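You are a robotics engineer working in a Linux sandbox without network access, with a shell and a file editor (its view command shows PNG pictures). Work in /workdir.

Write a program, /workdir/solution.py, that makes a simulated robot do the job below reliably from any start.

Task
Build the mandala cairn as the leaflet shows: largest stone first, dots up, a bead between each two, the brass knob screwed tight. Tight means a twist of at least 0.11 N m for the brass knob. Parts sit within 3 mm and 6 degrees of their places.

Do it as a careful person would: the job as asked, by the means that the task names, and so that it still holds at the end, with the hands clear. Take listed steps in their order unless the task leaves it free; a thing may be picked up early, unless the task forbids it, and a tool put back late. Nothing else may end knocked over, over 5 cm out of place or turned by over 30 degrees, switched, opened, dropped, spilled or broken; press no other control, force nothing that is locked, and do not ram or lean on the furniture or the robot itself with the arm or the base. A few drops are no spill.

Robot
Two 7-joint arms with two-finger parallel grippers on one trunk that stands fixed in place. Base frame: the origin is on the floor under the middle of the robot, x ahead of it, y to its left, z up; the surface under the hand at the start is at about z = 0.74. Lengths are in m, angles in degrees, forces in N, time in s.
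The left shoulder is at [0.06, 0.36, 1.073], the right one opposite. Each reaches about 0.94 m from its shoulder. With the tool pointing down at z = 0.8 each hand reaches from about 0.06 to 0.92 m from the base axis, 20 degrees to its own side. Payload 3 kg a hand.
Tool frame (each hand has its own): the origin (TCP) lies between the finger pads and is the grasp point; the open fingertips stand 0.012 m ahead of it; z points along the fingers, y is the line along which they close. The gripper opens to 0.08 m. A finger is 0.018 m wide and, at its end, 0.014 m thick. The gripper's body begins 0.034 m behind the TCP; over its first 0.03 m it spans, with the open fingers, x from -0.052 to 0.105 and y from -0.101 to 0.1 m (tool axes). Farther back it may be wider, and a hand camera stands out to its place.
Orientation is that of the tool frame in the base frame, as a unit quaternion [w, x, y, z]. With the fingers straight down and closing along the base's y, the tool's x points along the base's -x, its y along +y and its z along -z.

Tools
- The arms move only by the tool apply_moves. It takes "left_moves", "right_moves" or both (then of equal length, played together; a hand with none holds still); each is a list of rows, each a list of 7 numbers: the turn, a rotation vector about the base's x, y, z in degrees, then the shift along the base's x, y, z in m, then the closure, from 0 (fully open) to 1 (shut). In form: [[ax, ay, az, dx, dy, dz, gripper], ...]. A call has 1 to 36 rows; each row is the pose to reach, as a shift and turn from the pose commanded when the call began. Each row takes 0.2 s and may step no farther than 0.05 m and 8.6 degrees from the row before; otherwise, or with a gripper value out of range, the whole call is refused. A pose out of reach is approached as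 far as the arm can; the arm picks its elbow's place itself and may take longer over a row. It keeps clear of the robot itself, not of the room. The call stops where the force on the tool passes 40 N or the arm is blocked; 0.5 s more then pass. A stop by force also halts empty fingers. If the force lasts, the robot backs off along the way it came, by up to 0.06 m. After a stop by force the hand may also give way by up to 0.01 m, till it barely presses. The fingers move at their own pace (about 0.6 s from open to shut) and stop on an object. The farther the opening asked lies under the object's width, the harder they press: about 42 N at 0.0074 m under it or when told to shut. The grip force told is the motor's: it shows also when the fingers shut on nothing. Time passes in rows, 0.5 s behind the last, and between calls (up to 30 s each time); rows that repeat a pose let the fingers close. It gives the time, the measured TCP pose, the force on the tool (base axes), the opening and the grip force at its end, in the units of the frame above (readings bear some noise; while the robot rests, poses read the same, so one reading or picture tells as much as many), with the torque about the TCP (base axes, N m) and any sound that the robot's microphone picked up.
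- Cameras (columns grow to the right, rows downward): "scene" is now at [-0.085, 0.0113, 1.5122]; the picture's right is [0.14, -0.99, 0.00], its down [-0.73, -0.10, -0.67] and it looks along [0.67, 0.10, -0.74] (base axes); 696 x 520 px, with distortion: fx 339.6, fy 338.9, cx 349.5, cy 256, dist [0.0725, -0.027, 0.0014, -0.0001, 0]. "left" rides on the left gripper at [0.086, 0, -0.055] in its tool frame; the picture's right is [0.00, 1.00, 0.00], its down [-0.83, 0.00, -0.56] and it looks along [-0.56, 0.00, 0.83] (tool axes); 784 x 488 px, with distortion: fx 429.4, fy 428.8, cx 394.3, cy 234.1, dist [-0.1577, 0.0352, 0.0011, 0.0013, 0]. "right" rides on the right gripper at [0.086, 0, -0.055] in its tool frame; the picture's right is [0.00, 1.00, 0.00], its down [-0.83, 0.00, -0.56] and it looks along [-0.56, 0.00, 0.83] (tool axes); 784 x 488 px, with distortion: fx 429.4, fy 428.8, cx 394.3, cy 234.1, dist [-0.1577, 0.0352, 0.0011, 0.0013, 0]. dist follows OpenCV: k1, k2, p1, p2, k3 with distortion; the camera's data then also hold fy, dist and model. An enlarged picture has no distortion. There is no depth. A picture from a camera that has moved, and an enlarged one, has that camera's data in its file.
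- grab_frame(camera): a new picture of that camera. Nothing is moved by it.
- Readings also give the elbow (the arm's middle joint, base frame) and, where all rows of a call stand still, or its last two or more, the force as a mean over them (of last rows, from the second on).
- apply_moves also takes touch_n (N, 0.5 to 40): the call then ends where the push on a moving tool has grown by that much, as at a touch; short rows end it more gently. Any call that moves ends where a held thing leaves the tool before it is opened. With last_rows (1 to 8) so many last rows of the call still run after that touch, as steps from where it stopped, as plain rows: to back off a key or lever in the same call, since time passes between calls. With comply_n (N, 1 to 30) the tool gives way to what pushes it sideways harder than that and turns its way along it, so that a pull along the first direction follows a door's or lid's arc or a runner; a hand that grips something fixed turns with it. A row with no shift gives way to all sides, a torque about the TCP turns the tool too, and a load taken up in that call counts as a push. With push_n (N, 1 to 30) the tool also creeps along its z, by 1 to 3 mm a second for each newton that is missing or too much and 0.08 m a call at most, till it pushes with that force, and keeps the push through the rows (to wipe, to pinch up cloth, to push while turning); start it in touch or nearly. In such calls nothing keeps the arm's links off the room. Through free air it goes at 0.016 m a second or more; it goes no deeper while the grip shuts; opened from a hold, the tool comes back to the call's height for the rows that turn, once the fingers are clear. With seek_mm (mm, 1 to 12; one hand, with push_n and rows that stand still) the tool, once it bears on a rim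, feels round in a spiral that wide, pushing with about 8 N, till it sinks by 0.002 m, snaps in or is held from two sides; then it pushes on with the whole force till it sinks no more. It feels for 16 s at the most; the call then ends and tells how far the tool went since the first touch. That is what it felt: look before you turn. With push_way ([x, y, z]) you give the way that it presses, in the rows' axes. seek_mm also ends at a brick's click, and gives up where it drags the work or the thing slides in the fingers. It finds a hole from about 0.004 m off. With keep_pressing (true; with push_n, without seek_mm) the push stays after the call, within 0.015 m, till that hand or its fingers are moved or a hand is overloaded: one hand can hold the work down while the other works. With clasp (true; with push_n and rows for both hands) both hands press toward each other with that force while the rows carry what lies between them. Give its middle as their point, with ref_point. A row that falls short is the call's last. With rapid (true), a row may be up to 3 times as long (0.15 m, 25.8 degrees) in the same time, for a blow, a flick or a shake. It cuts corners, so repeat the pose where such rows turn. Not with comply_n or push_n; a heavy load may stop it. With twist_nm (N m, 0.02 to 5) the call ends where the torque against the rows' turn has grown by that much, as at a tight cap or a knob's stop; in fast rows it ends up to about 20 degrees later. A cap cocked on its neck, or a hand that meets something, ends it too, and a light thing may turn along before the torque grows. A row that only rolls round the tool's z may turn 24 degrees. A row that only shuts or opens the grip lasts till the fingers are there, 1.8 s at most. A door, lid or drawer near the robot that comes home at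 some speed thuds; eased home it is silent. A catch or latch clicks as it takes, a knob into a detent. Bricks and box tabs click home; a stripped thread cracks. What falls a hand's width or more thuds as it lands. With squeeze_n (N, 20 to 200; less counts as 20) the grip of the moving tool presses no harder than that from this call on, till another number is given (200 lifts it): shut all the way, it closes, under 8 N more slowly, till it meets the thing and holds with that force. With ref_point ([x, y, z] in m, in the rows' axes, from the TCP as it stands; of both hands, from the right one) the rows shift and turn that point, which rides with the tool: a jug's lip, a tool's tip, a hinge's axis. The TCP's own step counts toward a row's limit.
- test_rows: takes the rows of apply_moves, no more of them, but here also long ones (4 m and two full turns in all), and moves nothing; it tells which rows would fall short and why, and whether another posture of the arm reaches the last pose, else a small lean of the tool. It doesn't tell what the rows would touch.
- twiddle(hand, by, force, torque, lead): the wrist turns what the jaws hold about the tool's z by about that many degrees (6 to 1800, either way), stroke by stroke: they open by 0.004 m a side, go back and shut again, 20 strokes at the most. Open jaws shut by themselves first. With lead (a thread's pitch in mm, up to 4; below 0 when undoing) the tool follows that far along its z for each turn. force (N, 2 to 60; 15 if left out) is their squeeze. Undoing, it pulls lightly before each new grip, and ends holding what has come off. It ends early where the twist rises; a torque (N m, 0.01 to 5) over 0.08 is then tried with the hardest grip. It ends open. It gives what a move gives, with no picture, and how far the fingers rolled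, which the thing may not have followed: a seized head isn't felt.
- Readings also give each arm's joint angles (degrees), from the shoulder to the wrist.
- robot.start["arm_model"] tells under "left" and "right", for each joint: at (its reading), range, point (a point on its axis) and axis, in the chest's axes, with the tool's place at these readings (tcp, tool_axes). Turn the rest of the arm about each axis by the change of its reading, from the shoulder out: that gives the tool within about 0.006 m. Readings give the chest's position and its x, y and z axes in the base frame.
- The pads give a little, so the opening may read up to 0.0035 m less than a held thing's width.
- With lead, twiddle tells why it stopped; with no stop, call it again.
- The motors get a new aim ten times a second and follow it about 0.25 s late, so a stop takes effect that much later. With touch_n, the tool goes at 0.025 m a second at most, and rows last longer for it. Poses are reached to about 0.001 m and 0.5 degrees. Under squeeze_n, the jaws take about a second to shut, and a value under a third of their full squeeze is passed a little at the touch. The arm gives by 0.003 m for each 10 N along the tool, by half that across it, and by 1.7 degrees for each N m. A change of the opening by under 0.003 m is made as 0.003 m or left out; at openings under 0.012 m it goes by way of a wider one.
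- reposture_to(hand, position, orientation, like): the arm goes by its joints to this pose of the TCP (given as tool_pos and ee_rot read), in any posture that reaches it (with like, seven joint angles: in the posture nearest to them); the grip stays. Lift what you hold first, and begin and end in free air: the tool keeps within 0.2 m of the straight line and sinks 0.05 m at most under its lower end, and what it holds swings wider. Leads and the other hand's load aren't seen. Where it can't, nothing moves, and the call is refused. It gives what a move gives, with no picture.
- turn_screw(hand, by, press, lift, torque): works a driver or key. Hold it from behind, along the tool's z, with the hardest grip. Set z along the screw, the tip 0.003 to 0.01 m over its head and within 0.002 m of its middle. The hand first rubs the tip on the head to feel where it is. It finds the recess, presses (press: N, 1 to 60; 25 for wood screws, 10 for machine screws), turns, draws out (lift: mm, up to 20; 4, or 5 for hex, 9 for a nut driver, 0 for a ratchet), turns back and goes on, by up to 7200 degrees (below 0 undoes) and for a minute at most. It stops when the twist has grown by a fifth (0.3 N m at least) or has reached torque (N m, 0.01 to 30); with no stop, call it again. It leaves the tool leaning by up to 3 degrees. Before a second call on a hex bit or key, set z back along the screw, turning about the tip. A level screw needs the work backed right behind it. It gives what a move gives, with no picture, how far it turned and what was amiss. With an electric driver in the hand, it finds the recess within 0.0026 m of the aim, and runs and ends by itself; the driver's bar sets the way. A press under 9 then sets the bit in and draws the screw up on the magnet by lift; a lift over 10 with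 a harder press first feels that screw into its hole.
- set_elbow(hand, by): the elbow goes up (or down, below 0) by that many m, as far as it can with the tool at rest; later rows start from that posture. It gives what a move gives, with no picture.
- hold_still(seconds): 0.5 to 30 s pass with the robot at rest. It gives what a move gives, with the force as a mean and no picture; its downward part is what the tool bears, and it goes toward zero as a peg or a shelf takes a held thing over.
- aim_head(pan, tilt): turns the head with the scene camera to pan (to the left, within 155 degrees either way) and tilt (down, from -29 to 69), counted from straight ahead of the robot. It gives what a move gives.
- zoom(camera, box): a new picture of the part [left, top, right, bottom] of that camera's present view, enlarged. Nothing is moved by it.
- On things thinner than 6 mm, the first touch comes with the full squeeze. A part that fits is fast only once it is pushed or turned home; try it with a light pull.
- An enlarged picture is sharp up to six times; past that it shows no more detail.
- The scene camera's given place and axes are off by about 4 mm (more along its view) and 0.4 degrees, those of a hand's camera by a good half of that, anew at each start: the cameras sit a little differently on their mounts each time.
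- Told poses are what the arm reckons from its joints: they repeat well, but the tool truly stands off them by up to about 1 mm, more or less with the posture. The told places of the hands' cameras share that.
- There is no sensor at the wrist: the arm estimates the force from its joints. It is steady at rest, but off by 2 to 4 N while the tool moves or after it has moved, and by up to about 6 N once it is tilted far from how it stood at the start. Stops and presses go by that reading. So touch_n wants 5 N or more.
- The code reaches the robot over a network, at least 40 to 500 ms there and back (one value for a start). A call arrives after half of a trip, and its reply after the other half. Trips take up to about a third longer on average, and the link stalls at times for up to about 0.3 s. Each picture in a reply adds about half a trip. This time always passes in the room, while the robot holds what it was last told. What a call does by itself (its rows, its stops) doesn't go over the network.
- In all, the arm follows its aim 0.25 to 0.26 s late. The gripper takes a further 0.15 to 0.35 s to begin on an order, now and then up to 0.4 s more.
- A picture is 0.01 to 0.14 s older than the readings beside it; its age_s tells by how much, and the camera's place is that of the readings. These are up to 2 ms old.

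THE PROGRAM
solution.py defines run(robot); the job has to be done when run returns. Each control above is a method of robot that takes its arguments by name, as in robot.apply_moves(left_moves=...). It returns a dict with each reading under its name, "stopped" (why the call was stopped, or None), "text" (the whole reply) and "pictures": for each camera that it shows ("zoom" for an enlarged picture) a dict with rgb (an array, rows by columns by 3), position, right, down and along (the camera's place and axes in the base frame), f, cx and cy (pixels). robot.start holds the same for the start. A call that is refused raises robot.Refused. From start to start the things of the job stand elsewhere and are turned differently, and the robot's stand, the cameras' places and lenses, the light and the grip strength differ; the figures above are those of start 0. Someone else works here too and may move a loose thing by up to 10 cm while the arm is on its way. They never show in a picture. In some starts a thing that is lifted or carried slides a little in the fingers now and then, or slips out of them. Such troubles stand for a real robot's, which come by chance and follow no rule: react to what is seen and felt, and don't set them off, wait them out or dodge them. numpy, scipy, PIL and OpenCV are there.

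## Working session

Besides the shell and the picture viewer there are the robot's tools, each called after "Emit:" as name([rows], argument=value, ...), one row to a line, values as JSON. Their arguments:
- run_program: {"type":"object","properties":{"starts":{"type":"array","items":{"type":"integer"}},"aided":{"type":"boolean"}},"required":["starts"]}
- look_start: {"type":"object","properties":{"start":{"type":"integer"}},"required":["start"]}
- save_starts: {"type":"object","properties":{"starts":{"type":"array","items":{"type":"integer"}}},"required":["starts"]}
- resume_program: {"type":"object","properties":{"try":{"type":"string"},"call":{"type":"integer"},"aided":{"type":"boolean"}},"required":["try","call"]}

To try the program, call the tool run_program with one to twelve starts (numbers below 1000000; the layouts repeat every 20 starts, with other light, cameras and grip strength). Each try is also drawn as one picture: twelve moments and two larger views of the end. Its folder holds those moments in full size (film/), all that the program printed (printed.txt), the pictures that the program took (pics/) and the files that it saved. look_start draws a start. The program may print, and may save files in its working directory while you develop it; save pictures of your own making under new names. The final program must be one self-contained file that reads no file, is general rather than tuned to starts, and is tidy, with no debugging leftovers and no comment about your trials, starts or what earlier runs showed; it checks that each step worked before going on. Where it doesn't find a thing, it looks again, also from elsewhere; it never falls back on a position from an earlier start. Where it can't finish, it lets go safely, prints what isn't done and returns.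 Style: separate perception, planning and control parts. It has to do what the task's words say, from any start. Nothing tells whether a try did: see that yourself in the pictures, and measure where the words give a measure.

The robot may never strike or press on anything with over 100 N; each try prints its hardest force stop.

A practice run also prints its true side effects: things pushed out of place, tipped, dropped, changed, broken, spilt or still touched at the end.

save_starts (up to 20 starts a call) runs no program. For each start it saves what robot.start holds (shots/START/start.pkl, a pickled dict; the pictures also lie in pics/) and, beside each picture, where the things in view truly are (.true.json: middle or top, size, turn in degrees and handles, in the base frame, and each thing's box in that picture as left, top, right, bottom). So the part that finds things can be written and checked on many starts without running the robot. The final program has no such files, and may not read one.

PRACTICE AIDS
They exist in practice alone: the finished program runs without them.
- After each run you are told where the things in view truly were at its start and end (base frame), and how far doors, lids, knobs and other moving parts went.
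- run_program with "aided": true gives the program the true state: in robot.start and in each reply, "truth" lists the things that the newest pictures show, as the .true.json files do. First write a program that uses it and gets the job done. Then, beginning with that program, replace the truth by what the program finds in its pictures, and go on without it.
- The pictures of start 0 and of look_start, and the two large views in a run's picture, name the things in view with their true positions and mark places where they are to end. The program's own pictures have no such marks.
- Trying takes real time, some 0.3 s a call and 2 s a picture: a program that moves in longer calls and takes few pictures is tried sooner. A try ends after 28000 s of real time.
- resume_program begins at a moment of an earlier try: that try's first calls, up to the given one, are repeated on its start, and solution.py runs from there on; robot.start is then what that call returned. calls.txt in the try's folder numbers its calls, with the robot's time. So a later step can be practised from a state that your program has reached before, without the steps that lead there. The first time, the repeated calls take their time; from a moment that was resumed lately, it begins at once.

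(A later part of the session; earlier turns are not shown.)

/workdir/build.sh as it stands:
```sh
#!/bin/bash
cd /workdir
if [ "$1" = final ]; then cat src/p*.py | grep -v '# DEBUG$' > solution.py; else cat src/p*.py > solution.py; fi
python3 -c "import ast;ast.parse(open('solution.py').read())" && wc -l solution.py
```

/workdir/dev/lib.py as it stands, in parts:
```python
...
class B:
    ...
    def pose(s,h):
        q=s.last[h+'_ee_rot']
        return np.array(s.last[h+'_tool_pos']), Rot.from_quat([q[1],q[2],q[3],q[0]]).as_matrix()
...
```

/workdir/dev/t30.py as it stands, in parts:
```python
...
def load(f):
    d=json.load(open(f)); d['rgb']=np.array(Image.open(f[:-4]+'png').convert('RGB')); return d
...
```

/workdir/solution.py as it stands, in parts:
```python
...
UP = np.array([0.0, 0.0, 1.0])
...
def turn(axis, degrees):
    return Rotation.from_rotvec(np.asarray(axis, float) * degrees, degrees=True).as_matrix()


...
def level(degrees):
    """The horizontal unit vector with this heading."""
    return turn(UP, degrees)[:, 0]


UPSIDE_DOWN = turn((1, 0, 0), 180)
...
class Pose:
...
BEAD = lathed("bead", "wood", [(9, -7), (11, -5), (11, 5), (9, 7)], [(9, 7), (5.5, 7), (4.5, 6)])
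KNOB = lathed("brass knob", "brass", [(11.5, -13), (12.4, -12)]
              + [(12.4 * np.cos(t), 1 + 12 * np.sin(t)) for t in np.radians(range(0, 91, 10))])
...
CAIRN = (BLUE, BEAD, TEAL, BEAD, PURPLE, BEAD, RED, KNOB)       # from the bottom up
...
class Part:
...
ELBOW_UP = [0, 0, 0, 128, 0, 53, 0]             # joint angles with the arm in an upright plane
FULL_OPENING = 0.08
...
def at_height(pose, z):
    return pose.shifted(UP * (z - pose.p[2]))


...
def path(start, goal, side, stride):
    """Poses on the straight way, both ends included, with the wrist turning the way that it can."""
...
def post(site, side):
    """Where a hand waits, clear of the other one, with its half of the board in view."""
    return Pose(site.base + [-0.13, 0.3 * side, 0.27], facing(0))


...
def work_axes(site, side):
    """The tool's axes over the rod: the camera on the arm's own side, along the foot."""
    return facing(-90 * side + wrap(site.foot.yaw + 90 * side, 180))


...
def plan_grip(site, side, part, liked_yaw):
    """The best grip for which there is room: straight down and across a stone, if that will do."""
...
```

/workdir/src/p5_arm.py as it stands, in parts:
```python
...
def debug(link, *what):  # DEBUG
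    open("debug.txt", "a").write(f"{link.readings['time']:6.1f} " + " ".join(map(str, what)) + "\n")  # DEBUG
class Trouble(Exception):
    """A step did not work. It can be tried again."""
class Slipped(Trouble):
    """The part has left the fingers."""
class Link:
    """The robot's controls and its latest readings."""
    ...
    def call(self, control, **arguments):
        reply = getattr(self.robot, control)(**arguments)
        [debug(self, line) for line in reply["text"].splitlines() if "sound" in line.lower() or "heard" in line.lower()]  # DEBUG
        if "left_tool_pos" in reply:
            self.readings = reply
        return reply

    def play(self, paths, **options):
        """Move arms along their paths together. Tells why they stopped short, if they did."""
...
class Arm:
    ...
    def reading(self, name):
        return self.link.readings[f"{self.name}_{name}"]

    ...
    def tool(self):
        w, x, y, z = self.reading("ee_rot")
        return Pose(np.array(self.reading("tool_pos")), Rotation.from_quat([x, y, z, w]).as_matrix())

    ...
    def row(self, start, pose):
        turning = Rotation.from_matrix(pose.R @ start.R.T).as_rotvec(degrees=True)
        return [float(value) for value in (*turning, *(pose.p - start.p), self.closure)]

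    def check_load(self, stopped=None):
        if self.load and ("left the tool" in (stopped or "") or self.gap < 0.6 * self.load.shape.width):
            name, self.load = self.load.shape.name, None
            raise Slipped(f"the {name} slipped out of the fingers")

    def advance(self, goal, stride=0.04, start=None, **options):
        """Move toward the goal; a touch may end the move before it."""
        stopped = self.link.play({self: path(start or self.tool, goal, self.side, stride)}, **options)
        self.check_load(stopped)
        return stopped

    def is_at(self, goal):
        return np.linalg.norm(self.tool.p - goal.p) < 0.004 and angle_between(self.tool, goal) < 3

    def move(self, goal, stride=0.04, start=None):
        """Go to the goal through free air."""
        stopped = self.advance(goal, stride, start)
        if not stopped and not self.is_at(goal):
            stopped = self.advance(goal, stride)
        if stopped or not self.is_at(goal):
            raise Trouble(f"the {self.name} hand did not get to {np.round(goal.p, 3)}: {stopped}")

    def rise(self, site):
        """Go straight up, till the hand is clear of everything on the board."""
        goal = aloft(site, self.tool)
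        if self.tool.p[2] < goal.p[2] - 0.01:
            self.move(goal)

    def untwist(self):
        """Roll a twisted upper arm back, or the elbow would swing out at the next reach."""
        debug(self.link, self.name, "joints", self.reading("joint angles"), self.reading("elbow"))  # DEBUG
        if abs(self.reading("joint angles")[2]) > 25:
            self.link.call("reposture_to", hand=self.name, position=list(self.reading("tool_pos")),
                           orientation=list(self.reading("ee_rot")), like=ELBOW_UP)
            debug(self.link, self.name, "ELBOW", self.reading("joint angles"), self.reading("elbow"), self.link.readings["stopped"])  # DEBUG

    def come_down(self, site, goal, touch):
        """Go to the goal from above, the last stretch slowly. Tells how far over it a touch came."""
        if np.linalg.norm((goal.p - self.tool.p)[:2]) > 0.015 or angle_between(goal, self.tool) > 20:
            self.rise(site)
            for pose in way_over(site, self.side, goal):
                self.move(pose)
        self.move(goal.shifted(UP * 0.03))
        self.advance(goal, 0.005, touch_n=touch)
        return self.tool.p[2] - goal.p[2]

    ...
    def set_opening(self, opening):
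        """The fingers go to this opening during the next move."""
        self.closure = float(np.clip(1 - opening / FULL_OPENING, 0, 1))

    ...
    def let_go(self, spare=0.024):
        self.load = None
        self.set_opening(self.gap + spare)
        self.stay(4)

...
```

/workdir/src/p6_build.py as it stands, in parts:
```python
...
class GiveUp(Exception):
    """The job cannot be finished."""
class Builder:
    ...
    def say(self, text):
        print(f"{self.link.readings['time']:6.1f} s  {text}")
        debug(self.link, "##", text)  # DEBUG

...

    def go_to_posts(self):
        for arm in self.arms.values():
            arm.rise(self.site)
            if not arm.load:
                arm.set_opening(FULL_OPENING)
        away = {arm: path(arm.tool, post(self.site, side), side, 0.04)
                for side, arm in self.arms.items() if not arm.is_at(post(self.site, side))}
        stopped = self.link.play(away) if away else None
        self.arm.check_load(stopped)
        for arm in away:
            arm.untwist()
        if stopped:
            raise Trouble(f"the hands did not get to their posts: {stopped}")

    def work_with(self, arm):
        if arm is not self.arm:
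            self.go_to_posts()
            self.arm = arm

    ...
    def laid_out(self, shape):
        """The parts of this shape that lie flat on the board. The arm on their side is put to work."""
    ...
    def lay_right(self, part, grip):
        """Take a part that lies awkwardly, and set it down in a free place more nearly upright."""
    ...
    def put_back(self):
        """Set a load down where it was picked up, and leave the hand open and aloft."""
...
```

```bash
cd /workdir; awk '$1>=170 && $1<=245' runs/036_start3002/debug.txt | cut -c1-260; grep -h "top yaw\|seated red" runs/036_*/debug.txt; awk '$2>=180 && $2<=232' runs/036_start3002/calls.txt | tr '\n' ';'
```

```text
 174.2 heard: thud
 175.8 ## the bead slipped out of the fingers
 179.7 seated bead [ 1.4 -0.   1.2] yaw 0.0 support 0.44
 183.2 rod [0.5627 0.0089 0.9064]
 185.4 seated bead [ 1.   1.3 -2.7] yaw 0.0 support 0.42
 185.4 ## the bead is not on the rod
 188.7 right joints [-2.8, -27.0, 13.2, 153.5, 7.7, 52.9, 4.4] [-0.0111, -0.338, 1.3912]
 188.7 suspects 0.85 left [0.621 0.185 0.756] 0.87 right [ 0.58  -0.082  0.756]
 193.5 examined [ 0.58  -0.082  0.756] [ 0.5811 -0.0811  0.7567] tilt 1 way 32
 193.5 take bead [ 0.581 -0.081  0.756] -2 with right yaw 105 lean -25 opening 0.046 width 0.022 room 0.007
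 193.5 ## the bead has to be laid right first
 215.7 release [ 0.453 -0.041  0.767] [ 0.37 -0.21 -0.91] tilt 0 short 0.0002 [67.6, 31.0, -26.3, 134.3, -45.9, 15.1, 119.7]
 223.1 right joints [71.9, -40.3, -53.0, 152.8, -41.6, 57.1, 54.6] [0.0707, -0.539, 1.3459]
 226.1 right ELBOW [-3.9, -27.2, 23.4, 155.3, 11.2, 45.8, 14.9] [-0.0152, -0.3218, 1.389] None
 226.1 ## the hands did not get to their posts: stopped in row 8 (right hand): the arm was blocked (forearm on something outside); the commanded pose is now the measured one
 228.8 right joints [-5.6, -26.9, 15.9, 153.0, 9.2, 53.5, 3.2] [-0.009, -0.3308, 1.3909]
 228.8 suspects 0.85 left [0.621 0.185 0.756] 0.75 right [ 0.452 -0.042  0.756]
 233.8 examined [0.621 0.185 0.756] [0.6209 0.1855 0.7567] tilt 2 way -17
 233.8 take bead [0.621 0.186 0.756] 0 with left yaw -135 lean 0 opening 0.046 width 0.022 room 0.037
 239.9 rod [0.5625 0.0089 0.9063]
 284.3 seated red stone [ 0.   0.3 -0.9] yaw 5.2 support 0.90
 565.5 top yaw 3.3 support 1.00 foot 89.7
 240.7 seated red stone [-0.3  0.5 -2.1] yaw 4.6 support 0.87
 485.4 top yaw 1.3 support 0.98 foot 89.8
 365.5 seated red stone [-0.   0.4 -1.7] yaw 4.5 support 0.88
 650.2 top yaw 0.1 support 0.97 foot 90.1
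 258.9 seated red stone [ 0.6  0.2 -1.4] yaw 3.9 support 0.87
 499.5 top yaw 0.9 support 0.98 foot 90.0
 307.7 seated red stone [-0.1  0.6 -1.1] yaw 4.6 support 0.89
 595.8 top yaw 1.5 support 0.98 foot 90.3
 325.6 seated red stone [ 0.8 -0.3 -0.4] yaw 4.1 support 0.88
 607.1 top yaw -1.3 support 0.97 foot 90.4
 301.1 seated red stone [ 0.3 -0.2 -1.2] yaw 4.4 support 0.85
 595.0 top yaw -0.5 support 0.98 foot 89.6
 270.8 seated red stone [ 0.4 -0.1 -1.1] yaw 4.2 support 0.87
 539.7 top yaw -3.9 support 0.98 foot 89.9
 239.4 seated red stone [-0.2 -0.2 -1.6] yaw 4.3 support 0.88
 527.9 top yaw -2.5 support 0.97 foot 90.0
 245.2 seated red stone [-0.3  0.2 -2.5] yaw 4.1 support 0.82
 569.8 top yaw -1.3 support 0.92 foot 90.1
125 181.5 s apply_moves;126 181.6 s zoom;127 183.2 s apply_moves;128 183.5 s zoom;129 185.4 s apply_moves;130 185.5 s grab_frame;131 188.7 s apply_moves;132 188.9 s grab_frame;133 189.4 s grab_frame;134 191.8 s apply_moves;135 192.0 s zoom;136 193.5 s apply_moves;137 193.7 s zoom;138 198.7 s apply_moves;139 200.5 s apply_moves;140 202.8 s apply_moves;141 205.1 s apply_moves;142 207.1 s apply_moves;143 211.4 s apply_moves;144 213.6 s apply_moves;145 215.7 s apply_moves;146 217.5 s apply_moves;147 219.2 s apply_moves;148 221.0 s apply_moves;149 223.1 s apply_moves;150 226.1 s reposture_to;151 227.6 s apply_moves;152 228.8 s apply_moves;153 229.0 s grab_frame;154 229.5 s grab_frame;155 231.9 s apply_moves;156 232.0 s zoom;
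```

View /workdir/runs/036_start3002/film.png

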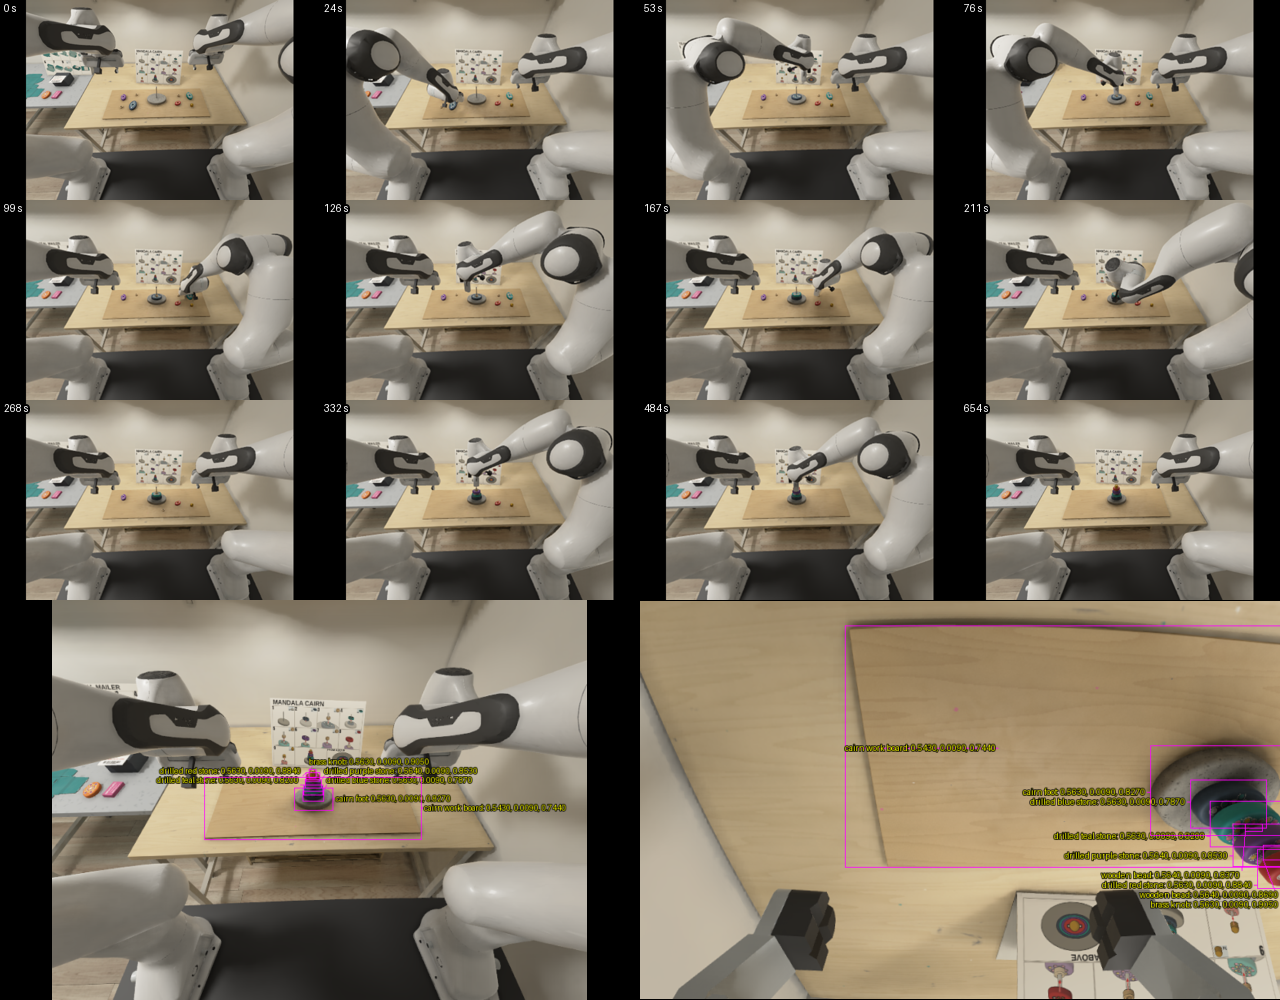

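```bash
cd /workdir && python3 - <<'EOF'
import glob,re,numpy as np
for f in sorted(glob.glob('runs/0[23]*/debug.txt')):
    out={'left':[], 'right':[]}
    for l in open(f):
        m=re.match(r'\s*[\d.]+ (left|right) joints (\[.*?\]) (\[.*?\])',l)
        if m: out[m[1]].append((eval(m[2]),eval(m[3])))
    s=f.split('/')[1]
    for h,sd in (('left',1),('right',-1)):
        if out[h]:
            j,e=max(out[h],key=lambda je:je[1][1]*sd)
            s+=f"  {h} n={len(out[h])} out={e[1]*sd-0.36:+.3f} q={j[:3]}"
    print(s)
EOF
cat dev/drop.py; cat dev/reach.py | head -60; python3 - <<'EOF'
import json,glob
for s in range(20):
    d=json.load(open(f'/workdir/shots/{s}/pics/000_scene.true.json'))
    print(s,[x['centre'][:2] for x in d if x['name']=='cairn foot'],end='; ')
EOF
```

```text
020_start0
020_start16
020_start6
020_start8
021_start1  left n=16 out=-0.012 q=[-1.2, -17.2, 8.0]  right n=16 out=-0.003 q=[6.2, -16.9, 3.1]
021_start16  left n=16 out=+0.223 q=[-129.9, 61.2, 140.3]  right n=16 out=+0.025 q=[10.0, -48.6, 4.4]
021_start6  left n=25 out=-0.015 q=[7.0, -6.3, 6.5]  right n=25 out=-0.001 q=[17.9, -1.0, -15.7]
022_start6  left n=8 out=-0.015 q=[7.0, -6.3, 6.5]  right n=8 out=+0.005 q=[55.9, -1.7, -53.6]
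023_start16  left n=3 out=+0.078 q=[20.1, -49.6, -10.1]  right n=4 out=+0.195 q=[120.2, -58.5, -95.4]
023_start6  left n=3 out=-0.016 q=[6.6, 0.6, 4.3]  right n=4 out=-0.002 q=[2.5, -1.0, -0.7]
024_start2000  left n=7 out=+0.004 q=[-2.3, -17.9, -3.5]  right n=6 out=-0.008 q=[17.5, -13.0, 3.6]
024_start2001  left n=6 out=-0.001 q=[4.6, -18.9, 1.9]  right n=7 out=+0.001 q=[8.8, -18.1, 1.1]
024_start2002  left n=8 out=+0.010 q=[7.7, -26.4, -0.8]  right n=7 out=+0.011 q=[10.0, -26.0, 0.3]
024_start2003  left n=6 out=+0.001 q=[0.4, -19.0, -0.3]  right n=6 out=+0.000 q=[14.5, -16.1, 1.5]
024_start2004  left n=8 out=+0.025 q=[38.5, -10.0, -31.7]  right n=6 out=-0.006 q=[7.4, -7.0, 0.3]
024_start2005  left n=6 out=-0.008 q=[7.9, -15.8, 6.1]  right n=5 out=+0.004 q=[4.0, -18.1, -1.9]
024_start2006  left n=8 out=-0.016 q=[13.2, 0.6, -2.3]  right n=7 out=-0.002 q=[1.1, -1.1, 0.6]
024_start2007  left n=6 out=-0.007 q=[1.8, -8.9, 4.3]  right n=6 out=-0.006 q=[4.6, -9.6, 2.6]
024_start2008  left n=6 out=-0.010 q=[14.2, -12.4, 4.8]  right n=6 out=+0.005 q=[-0.4, -16.6, -3.4]
024_start2009  left n=6 out=-0.004 q=[5.7, -8.7, 0.5]  right n=6 out=-0.004 q=[9.6, -8.2, -1.4]
032_start2019  left n=1 out=-0.020 q=[10.2, -5.3, 7.5]  right n=2 out=+0.008 q=[3.4, -8.8, -6.9]
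036_start3000  left n=6 out=+0.002 q=[-4.8, -12.7, -1.0]  right n=6 out=-0.009 q=[18.4, -12.0, 3.5]
036_start3001  left n=6 out=+0.001 q=[7.7, -16.0, 0.1]  right n=6 out=-0.004 q=[5.0, -15.9, 3.1]
036_start3002  left n=6 out=-0.001 q=[3.5, -29.2, 4.5]  right n=10 out=+0.179 q=[71.9, -40.3, -53.0]
036_start3003  left n=7 out=+0.006 q=[3.9, -16.9, -3.8]  right n=6 out=-0.007 q=[10.3, -15.0, 5.2]
036_start3004  left n=6 out=-0.001 q=[8.0, -11.1, -1.4]  right n=6 out=-0.005 q=[6.3, -10.9, 2.0]
036_start3005  left n=7 out=-0.004 q=[10.0, -16.7, 4.2]  right n=6 out=+0.001 q=[1.8, -19.1, 0.2]
036_start3006  left n=6 out=-0.017 q=[16.4, 0.6, -5.5]  right n=6 out=-0.002 q=[0.2, -1.4, 1.4]
036_start3007  left n=6 out=-0.006 q=[2.3, -6.6, 2.8]  right n=7 out=-0.006 q=[7.3, -8.4, 0.9]
036_start3008  left n=6 out=-0.008 q=[13.3, -15.8, 7.1]  right n=6 out=+0.005 q=[-0.8, -20.6, -3.7]
036_start3009  left n=6 out=-0.005 q=[5.5, -9.0, 1.4]  right n=6 out=-0.004 q=[7.7, -8.9, 0.1]


def run(robot):
    import pickle
    b = Builder(robot)
    rng = np.random.default_rng(int(abs(robot.start["right_tool_pos"][0] * 1e4 + robot.start["left_tool_pos"][1] * 1e5)))
    def truth(reply):
        return [(t["name"].split()[-2][:4] + t["name"].split()[-1][:4], t["centre"], t["yaw"], t["tilt"]) for t in reply["truth"] if "cairn" not in t["name"]]
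    b.get_bearings()
    b.go_to_posts()
    known = {}
    for side in (LEFT, RIGHT):
        known[side] = list(b.site.loose[side])
    n = 0
    for shapes in ((BEAD, KNOB), (RED, PURPLE, TEAL, BLUE)):
        for side in (LEFT, RIGHT):
            arm = b.arms[side]
            for part in known[side]:
                if part.shape not in shapes:
                    continue
                try:
                    b.search_for = lambda shape: (arm, part)
                    b.pick_up(part.shape)
                    poses = path(arm.tool, b.over_rod(arm, b.site.tip[2] + 0.018), side, 0.04)
                    k = int(rng.integers(0, len(poses)))
                    rows = []
                    for i, p in enumerate(poses[1:] + poses[-1:] * 2):
                        arm.closure = 1.0 if i < k - 1 else 1 - (part.shape.width + 0.006) / 0.08
                        rows.append(arm.row(poses[0], p))
                    arm.load = None
                    r = b.link.call("apply_moves", **{arm.name + "_moves": rows})
                    print("DROP", part.shape.name, k, len(poses), r["stopped"], [l for l in r["text"].splitlines() if "heard" in l])
                    arm.let_go()
                except Trouble as t:
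                    print("trouble", t)
                    b.put_back(arm)
                b.go_to_posts()
        for side in (LEFT, RIGHT):
            r = b.link.call("grab_frame", camera=b.arms[side].name)
            print("VIEW", n, side, truth(r))
            pickle.dump(dict(p=r["pictures"][b.arms[side].name], truth=r["truth"], corr=b.arms[side].correction.p, foot=b.site.foot.p, side=side), open(f"v{n}.pkl", "wb"))
            n += 1


class Test(Builder):
    def build(self):
        self.get_bearings()
        site = self.site
        for side in (LEFT, RIGHT):
            arm = self.arms[side]
            self.work_with(arm)
            for index, off in ((2, 20), (6, -20)):
                self.arm.move(stack_viewpoint(site, side))
                seat = site.seat(index)
                pinch = plan_pinch(side, Part(seat.shape, Pose(seat.pose.p, turn(UP, off) @ seat.pose.R)))
                poses = path(arm.tool, aloft(site, pinch), side, 0.04)
                r = self.link.robot.test_rows(**{f"{arm.name}_moves": [arm.row(poses[0], p) for p in poses[1:]]})
                debug(self.link, "direct", r["text"][:600])
                try:
                    arm.move(aloft(site, Pose(pinch.p, facing(60 * side))))
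                    arm.come_down(site, pinch, 8)
                    debug(self.link, "there", arm.tool.p - pinch.p, arm.reading("joint angles"), arm.reading("elbow"))
                    self.go_to_posts()
                except Trouble as t:
                    self.say(t)
                    self.go_to_posts()
        arm = self.arm
        arm.move(aloft(site, Pose(site.base + [0, -0.03, 0], facing(90, -50))))
        arm.move(aloft(site, Pose(site.base + [-0.11, -0.05, 0], facing(-30, -25))))
        self.go_to_posts()
        self.go_to_posts()


Builder = TestTraceback (most recent call last):
  File "<stdin>", line 4, in <module>
TypeError: string indices must be integers, not 'str'
```

```bash
cd /workdir && for s in 3000 3003 3007 3008; do echo == $s; grep "twiddle" runs/036_start$s/debug.txt | sed 's/the twist at the wrist rose to the torque asked for/STOP/g' | cut -c1-250; done; python3 - <<'EOF'
import json,glob
for s in range(20):
    d=json.load(open(f'/workdir/shots/{s}/pics/000_scene.true.json'))
    d=d if isinstance(d,list) else d['things']
    print(s,[x['centre'][:2] for x in d if x['name']=='cairn foot'],end='; ')
EOF
echo; for r in 018_start1 019_start0 020_start0; do echo "#### $r"; sed -n '/^class Test/,$p' runs/$r/solution.py | head -60; done
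```

```text
== 3000
 399.7 twiddle 720 0.06 None | time: 399.7 fingers rolled: 700.0 strokes: 9 [0.6131 0.1092 0.9108]
 460.4 twiddle 720 0.06 None | time: 460.4 fingers rolled: 720.0 strokes: 5 [0.6132 0.1086 0.9104]
 535.1 twiddle 720 0.06 STOP | time: 535.1 fingers rolled: 621.0 strokes: 8 stopped: STOP [0.613  0.1093 0.9109]
 549.6 twiddle 60 0.154 STOP | time: 549.6 fingers rolled: 2.0 strokes: 2 stopped: STOP [0.6134 0.1091 0.9101]
 562.3 twiddle 30 0.22 STOP | time: 562.3 fingers rolled: 1.0 strokes: 2 stopped: STOP [0.6135 0.1092 0.9101]
== 3003
 355.1 twiddle 720 0.06 None | time: 355.1 fingers rolled: 720.0 strokes: 6 [0.6132 0.0583 0.9098]
 415.0 twiddle 720 0.06 None | time: 415.0 fingers rolled: 720.0 strokes: 6 [0.613  0.0581 0.911 ]
 470.6 twiddle 720 0.06 STOP | time: 470.6 fingers rolled: 611.0 strokes: 6 stopped: STOP [0.6132 0.0586 0.9111]
 484.2 twiddle 60 0.154 STOP | time: 484.2 fingers rolled: 2.0 strokes: 2 stopped: STOP [0.6134 0.0588 0.9084]
 496.7 twiddle 30 0.22 STOP | time: 496.7 fingers rolled: 1.0 strokes: 2 stopped: STOP [0.6134 0.0589 0.9084]
== 3007
 376.6 twiddle 720 0.06 None | time: 376.6 fingers rolled: 591.0 strokes: 8 [0.6631 0.0096 0.9136]
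 435.8 twiddle 720 0.06 None | time: 435.8 fingers rolled: 720.0 strokes: 6 [0.6627 0.0098 0.9126]
 494.3 twiddle 720 0.06 None | time: 494.3 fingers rolled: 720.0 strokes: 6 [0.6627 0.0094 0.9129]
 508.3 twiddle 720 0.06 STOP | time: 508.3 fingers rolled: 12.0 strokes: 2 stopped: STOP [0.6638 0.0096 0.9149]
 522.4 twiddle 60 0.154 STOP | time: 522.4 fingers rolled: 2.0 strokes: 2 stopped: STOP [0.6637 0.0096 0.9115]
 535.4 twiddle 30 0.22 STOP | time: 535.4 fingers rolled: 2.0 strokes: 2 stopped: STOP [0.6638 0.0094 0.9114]
== 3008
 338.5 twiddle 720 0.06 None | time: 338.5 fingers rolled: 720.0 strokes: 6 [ 0.6131 -0.0917  0.9113]
 407.8 twiddle 720 0.06 None | time: 407.8 fingers rolled: 710.0 strokes: 9 [ 0.6131 -0.0911  0.9111]
 471.8 twiddle 720 0.06 None | time: 471.8 fingers rolled: 540.0 strokes: 7 [ 0.613  -0.0905  0.912 ]
 496.5 twiddle 720 0.06 STOP | time: 496.5 fingers rolled: 82.0 strokes: 3 stopped: STOP [ 0.6126 -0.0913  0.9148]
 510.2 twiddle 60 0.154 STOP | time: 510.2 fingers rolled: 12.0 strokes: 2 stopped: STOP [ 0.6132 -0.0905  0.91  ]
 523.1 twiddle 30 0.22 STOP | time: 523.1 fingers rolled: 17.0 strokes: 2 stopped: STOP [ 0.6131 -0.0904  0.9101]
0 [[0.613, 0.109]]; 1 [[0.613, 0.009]]; 2 [[0.563, 0.009]]; 3 [[0.613, 0.059]]; 4 [[0.663, 0.009]]; 5 [[0.613, -0.041]]; 6 [[0.713, -0.041]]; 7 [[0.663, 0.009]]; 8 [[0.613, -0.091]]; 9 [[0.663, 0.009]]; 10 [[0.663, -0.041]]; 11 [[0.613, 0.009]]; 12 [[0.613, -0.041]]; 13 [[0.563, 0.009]]; 14 [[0.663, 0.009]]; 15 [[0.713, -0.091]]; 16 [[0.463, 0.009]]; 17 [[0.613, -0.041]]; 18 [[0.613, -0.091]]; 19 [[0.663, -0.091]]; 
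#### 018_start1
#### 019_start0
class Test(Builder):
    def get_bearings(self):
        super().get_bearings()
        self.rng = np.random.default_rng(int(abs(self.site.foot.p[0] * 1e5)))
        self.turned = set()
        for shape in (KNOB, [RED, PURPLE, TEAL, BLUE][int(round(self.site.foot.p[0] * 20 + self.site.foot.p[1] * 20)) % 4]):
            try:
                part = next(self.laid_out(shape))
                fake = Part(shape, Pose(part.pose.p, part.pose.R @ UPSIDE_DOWN))
                self.lay_right(fake, plan_grip(self.site, self.arm.side, fake, -60 * self.arm.side))
            except Trouble as t:
                self.say(t)
                self.put_back()
        self.say("PREPARED")

    def thread(self, seat):
        if seat.shape is not BEAD and self.rng.random() < 0.6:
            by = self.rng.choice([-9, -6, 6, 9])
            self.say(f"MISTURN {by}")
            seat = Part(seat.shape, Pose(seat.pose.p, turn(UP, by) @ seat.pose.R))
        super().thread(seat)


Builder = Test
#### 020_start0
class Test(Builder):
    def get_bearings(self):
        super().get_bearings()
        self.rng = np.random.default_rng(int(abs(self.site.foot.p[0] * 1e5)))
        self.spoilt = set()
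        self.link.call("zoom", camera="scene", box=[150, 60, 550, 360])

    def add_part(self):
        n, site = self.site.threaded, self.site
        shape = CAIRN[n]
        try:
            if shape is KNOB or (shape is not BEAD and self.rng.random() < 0.3):
                self.say("SPOIL flip")
                part = next(self.laid_out(shape))
                fake = Part(shape, Pose(part.pose.p, part.pose.R @ UPSIDE_DOWN))
                self.lay_right(fake, plan_grip(site, self.arm.side, fake, -60 * self.arm.side))
        except Trouble as t:
            self.say(t)
            self.put_back()
        super().add_part()

    def thread(self, seat):
        n, site, arm = self.site.threaded, self.site, self.arm
        if n not in self.spoilt:
            self.spoilt.add(n)
            if seat.shape is BEAD and self.rng.random() < 0.6:
                self.say("SPOIL bead on stone")
                under = site.seat(n - 1)
                way = level(site.foot.yaw + self.rng.choice([0, 180]) + self.rng.uniform(-20, 20))
                spot = site.tip + way * under.shape.length * 0.33 + UP * 0.034
                arm.move(Pose(spot, work_axes(site, arm.side)))
                arm.advance(at_height(arm.tool, 0.876), 0.01)
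                arm.let_go()
                raise Slipped("dropped on purpose")
            if seat.shape is not BEAD and self.rng.random() < 0.7:
                by = self.rng.choice([-9, -6, 6, 9])
                self.say(f"MISTURN {by}")
                seat = Part(seat.shape, Pose(seat.pose.p, turn(UP, by) @ seat.pose.R))
        super().thread(seat)

    def tighten_knob(self):
        raise GiveUp("enough")


Builder = Test
```

```bash
cd /workdir && grep "twiddle" runs/032_start2019/debug.txt | sed 's/the twist at the wrist rose to the torque asked for/STOP/g' | cut -c1-250; cat runs/030_start2003/printed.txt | cut -c1-330; cat runs/029_start2003/printed.txt | cut -c1-250 | tail -22
```

```text
 505.0 twiddle 720 0.06 None | time: 505.0 fingers rolled: 720.0 strokes: 8 [ 0.6626 -0.091   0.9115]
 566.4 twiddle 720 0.06 None | time: 566.4 fingers rolled: 720.0 strokes: 5 [ 0.6628 -0.0907  0.9096]
 633.5 twiddle 720 0.06 None | time: 633.5 fingers rolled: 551.0 strokes: 7 [ 0.6628 -0.091   0.9109]
 661.0 twiddle 720 0.06 STOP | time: 661.0 fingers rolled: 64.0 strokes: 3 stopped: STOP [ 0.6625 -0.091   0.9128]
 676.0 twiddle 60 0.154 STOP | time: 676.0 fingers rolled: 2.0 strokes: 2 stopped: STOP [ 0.6637 -0.091   0.9086]
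 689.0 twiddle 30 0.22 STOP | time: 689.0 fingers rolled: 2.0 strokes: 2 stopped: STOP [ 0.6639 -0.0909  0.9086]
start blue:-90 teal:91 purp:-89 red:93 bras:2 cair:-90 -31.1
60 0.15 time: 502.6 fingers rolled: 2.0 strokes: 2 stopped: the twist at the wrist rose to the torque asked for [0.21, -0.17, -0.11] -22.7 blue:-90 teal:90 purp:-89 red:92 bras:-8 cair:-90
30 0.17 time: 515.2 fingers rolled: 1.0 strokes: 2 stopped: the twist at the wrist rose to the torque asked for [0.1, -0.1, 0.04] -21.7 blue:-90 teal:90 purp:-90 red:92 bras:-9 cair:-90
30 0.2 time: 528.2 fingers rolled: 2.0 strokes: 2 stopped: the twist at the wrist rose to the torque asked for [0.14, -0.19, -0.04] -19.9 blue:-90 teal:90 purp:-90 red:92 bras:-11 cair:-90
30 0.25 time: 540.9 fingers rolled: 1.0 strokes: 2 stopped: the twist at the wrist rose to the torque asked for [0.32, -0.21, 0.09] -15.1 blue:-90 teal:90 purp:-90 red:91 bras:-16 cair:-90
30 0.3 time: 553.7 fingers rolled: 1.0 strokes: 2 stopped: the twist at the wrist rose to the torque asked for [0.27, -0.06, 0.01] -10.9 blue:-90 teal:90 purp:-91 red:90 bras:-21 cair:-90
30 0.4 time: 560.3 fingers rolled: 30.0 strokes: 1 [0.19, 0.08, 0.04] 16.8 blue:-90 teal:89 purp:-92 red:88 bras:-23 cair:-90
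open (0.01, -20.2) blue:-90 teal:90 purp:-90 red:92 bras:-11 cair:-90
shut (0.0, -20.2) 32.3 0.0239
-3 0.06 (0.03, -17.8) blue:-90 teal:90 purp:-90 red:91 bras:-13 cair:-90
-3 0.12 (0.08, -14.9) blue:-90 teal:89 purp:-91 red:90 bras:-16 cair:-90
-3 0.07 (0.02, -12.2) blue:-90 teal:89 purp:-92 red:88 bras:-19 cair:-90
-3 0.14 (0.08, -9.4) blue:-90 teal:89 purp:-93 red:87 bras:-21 cair:-90
-3 0.2 (0.09, -6.6) blue:-91 teal:88 purp:-94 red:86 bras:-24 cair:-91
-3 0.17 (0.07, -3.8) blue:-91 teal:87 purp:-95 red:84 bras:-25 cair:-91
-3 0.16 (0.09, -1.1) blue:-91 teal:87 purp:-96 red:83 bras:-26 cair:-91
-3 0.27 (0.21, 1.8) blue:-91 teal:87 purp:-96 red:82 bras:-27 cair:-91
-3 0.25 (0.17, 4.5) blue:-91 teal:86 purp:-97 red:82 bras:-28 cair:-91
-3 0.14 (0.09, 7.2) blue:-91 teal:86 purp:-97 red:81 bras:-29 cair:-91
-3 0.17 (0.15, 9.9) blue:-91 teal:86 purp:-98 red:80 bras:-29 cair:-91
-3 0.2 (0.09, 12.7) blue:-91 teal:86 purp:-98 red:80 bras:-30 cair:-91
-3 0.08 (0.01, 15.8) blue:-91 teal:85 purp:-98 red:79 bras:-30 cair:-91
-3 0.2 (0.16, 18.4) blue:-91 teal:85 purp:-99 red:79 bras:-30 cair:-91
-3 0.11 (-0.02, 21.1) blue:-91 teal:85 purp:-99 red:79 bras:-31 cair:-91
-3 0.11 (0.16, 23.9) blue:-91 teal:85 purp:-99 red:79 bras:-31 cair:-91
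open (0.06, 23.9) blue:-91 teal:85 purp:-99 red:79 bras:-31 cair:-91
```

```bash
cd /workdir && python3 - <<'EOF'
p='src/p5_arm.py'; s=open(p).read()
a=s.index('    def untwist(self):'); b=s.index('    def come_down(')
s=s[:a]+'''    def unwind(self, goal):
        """Go to the goal by the joints if the shoulder is swung in or the upper arm is twisted.

        On the straight way the elbow would then swing out, toward what stands beside the robot.
        """
        swing, _, twist = self.reading("joint angles")[:3]
        debug(self.link, self.name, "joints", self.reading("joint angles"), self.reading("elbow"))  # DEBUG
        if abs(swing) > 55 or abs(twist) > 25:
            self.advance(at_height(self.tool, max(self.tool.p[2], goal.p[2])))
            x, y, z, w = Rotation.from_matrix(goal.R).as_quat().tolist()
            self.link.call("reposture_to", hand=self.name, position=goal.p.tolist(),
                           orientation=[w, x, y, z], like=ELBOW_UP)
            debug(self.link, self.name, "UNWOUND", self.reading("joint angles"), self.reading("elbow"), self.link.readings["stopped"])  # DEBUG

'''+s[b:]
s=s.replace('''            self.readings = reply
''','''            self.readings = reply
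            [debug(self, "ELBOW OUT", h, control, f"{side * reply[h + '_elbow'][1] - 0.36:.3f}", reply[h + "_joint angles"], reply[h + "_tool_pos"]) for h, side in (("left", 1), ("right", -1)) if side * reply[h + "_elbow"][1] > 0.405 and control in ("apply_moves", "reposture_to")]  # DEBUG
''')
open(p,'w').write(s)
p='src/p6_build.py'; s=open(p).read()
a=s.index('    def go_to_posts(self):'); b=s.index('    def work_with(')
s=s[:a]+'''    def go_to_posts(self):
        posts = {arm: post(self.site, side) for side, arm in self.arms.items()}
        for arm, goal in posts.items():
            arm.rise(self.site)
            if not arm.load:
                arm.set_opening(FULL_OPENING)
            arm.unwind(goal)
        away = {arm: path(arm.tool, goal, arm.side, 0.04) for arm, goal in posts.items() if not arm.is_at(goal)}
        stopped = self.link.play(away) if away else None
        self.arm.check_load(stopped)
        if stopped:
            raise Trouble(f"the hands did not get to their posts: {stopped}")

'''+s[b:]
open(p,'w').write(s)
EOF
cat > dev/stress.py <<'EOF'


def fine_play(self, paths, **options):
    n = 20 if options else 4
    length = max(map(len, paths.values()))
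    for first in range(0, length - 1, n):
        rows = {f"{arm.name}_moves": [arm.row(poses[min(first, len(poses) - 1)], poses[min(step, len(poses) - 1)])
                                      for step in range(first + 1, min(first + n + 1, length + 1))]
                for arm, poses in paths.items()}
        stopped = self.call("apply_moves", **rows, **options)["stopped"]
        if stopped:
            if "blocked" in stopped:
                print("BLOCKED", stopped)
            return stopped
    return None


Link.play = fine_play


class Test(Builder):
    def get_bearings(self):
        super().get_bearings()
        self.rng = np.random.default_rng(int(abs(self.site.foot.p[0] * 1e6)))
        self.spoilt = set()

    def add_part(self):
        n, site = self.site.threaded, self.site
        shape = CAIRN[n]
        try:
            if shape is KNOB or (shape is not BEAD and self.rng.random() < 0.25):
                self.say("SPOIL flip")
                part = next(self.laid_out(shape))
                fake = Part(shape, Pose(part.pose.p, part.pose.R @ UPSIDE_DOWN))
                grip = plan_grip(site, self.arm.side, fake, -60 * self.arm.side)
                if grip:
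                    self.lay_right(fake, grip)
        except Trouble as t:
            self.say(t)
            self.put_back()
        super().add_part()

    def thread(self, seat):
        n, site, arm = self.site.threaded, self.site, self.arm
        if n not in self.spoilt:
            self.spoilt.add(n)
            if seat.shape is BEAD:
                self.say("SPOIL bead beside the foot")
                way = level(90 * arm.side + self.rng.uniform(-60, 60))
                radius = 1 / np.hypot(way[0] / 0.055, way[1] / 0.08) + self.rng.choice([-0.014, 0.014])
                arm.move(Pose(site.tip + way * radius + UP * 0.05, work_axes(site, arm.side)))
                arm.advance(at_height(arm.tool, 0.89), 0.01)
                arm.let_go()
                raise Slipped("dropped on purpose")
            if self.rng.random() < 0.6:
                by = self.rng.choice([-12, -7, 7, 12])
                self.say(f"MISTURN {by}")
                seat = Part(seat.shape, Pose(seat.pose.p, turn(UP, by) @ seat.pose.R))
        super().thread(seat)

    def tighten_knob(self):
        raise GiveUp("enough")


Builder = Test
EOF
./build.sh && cat dev/stress.py >> solution.py
```

```text
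1546 solution.py
```

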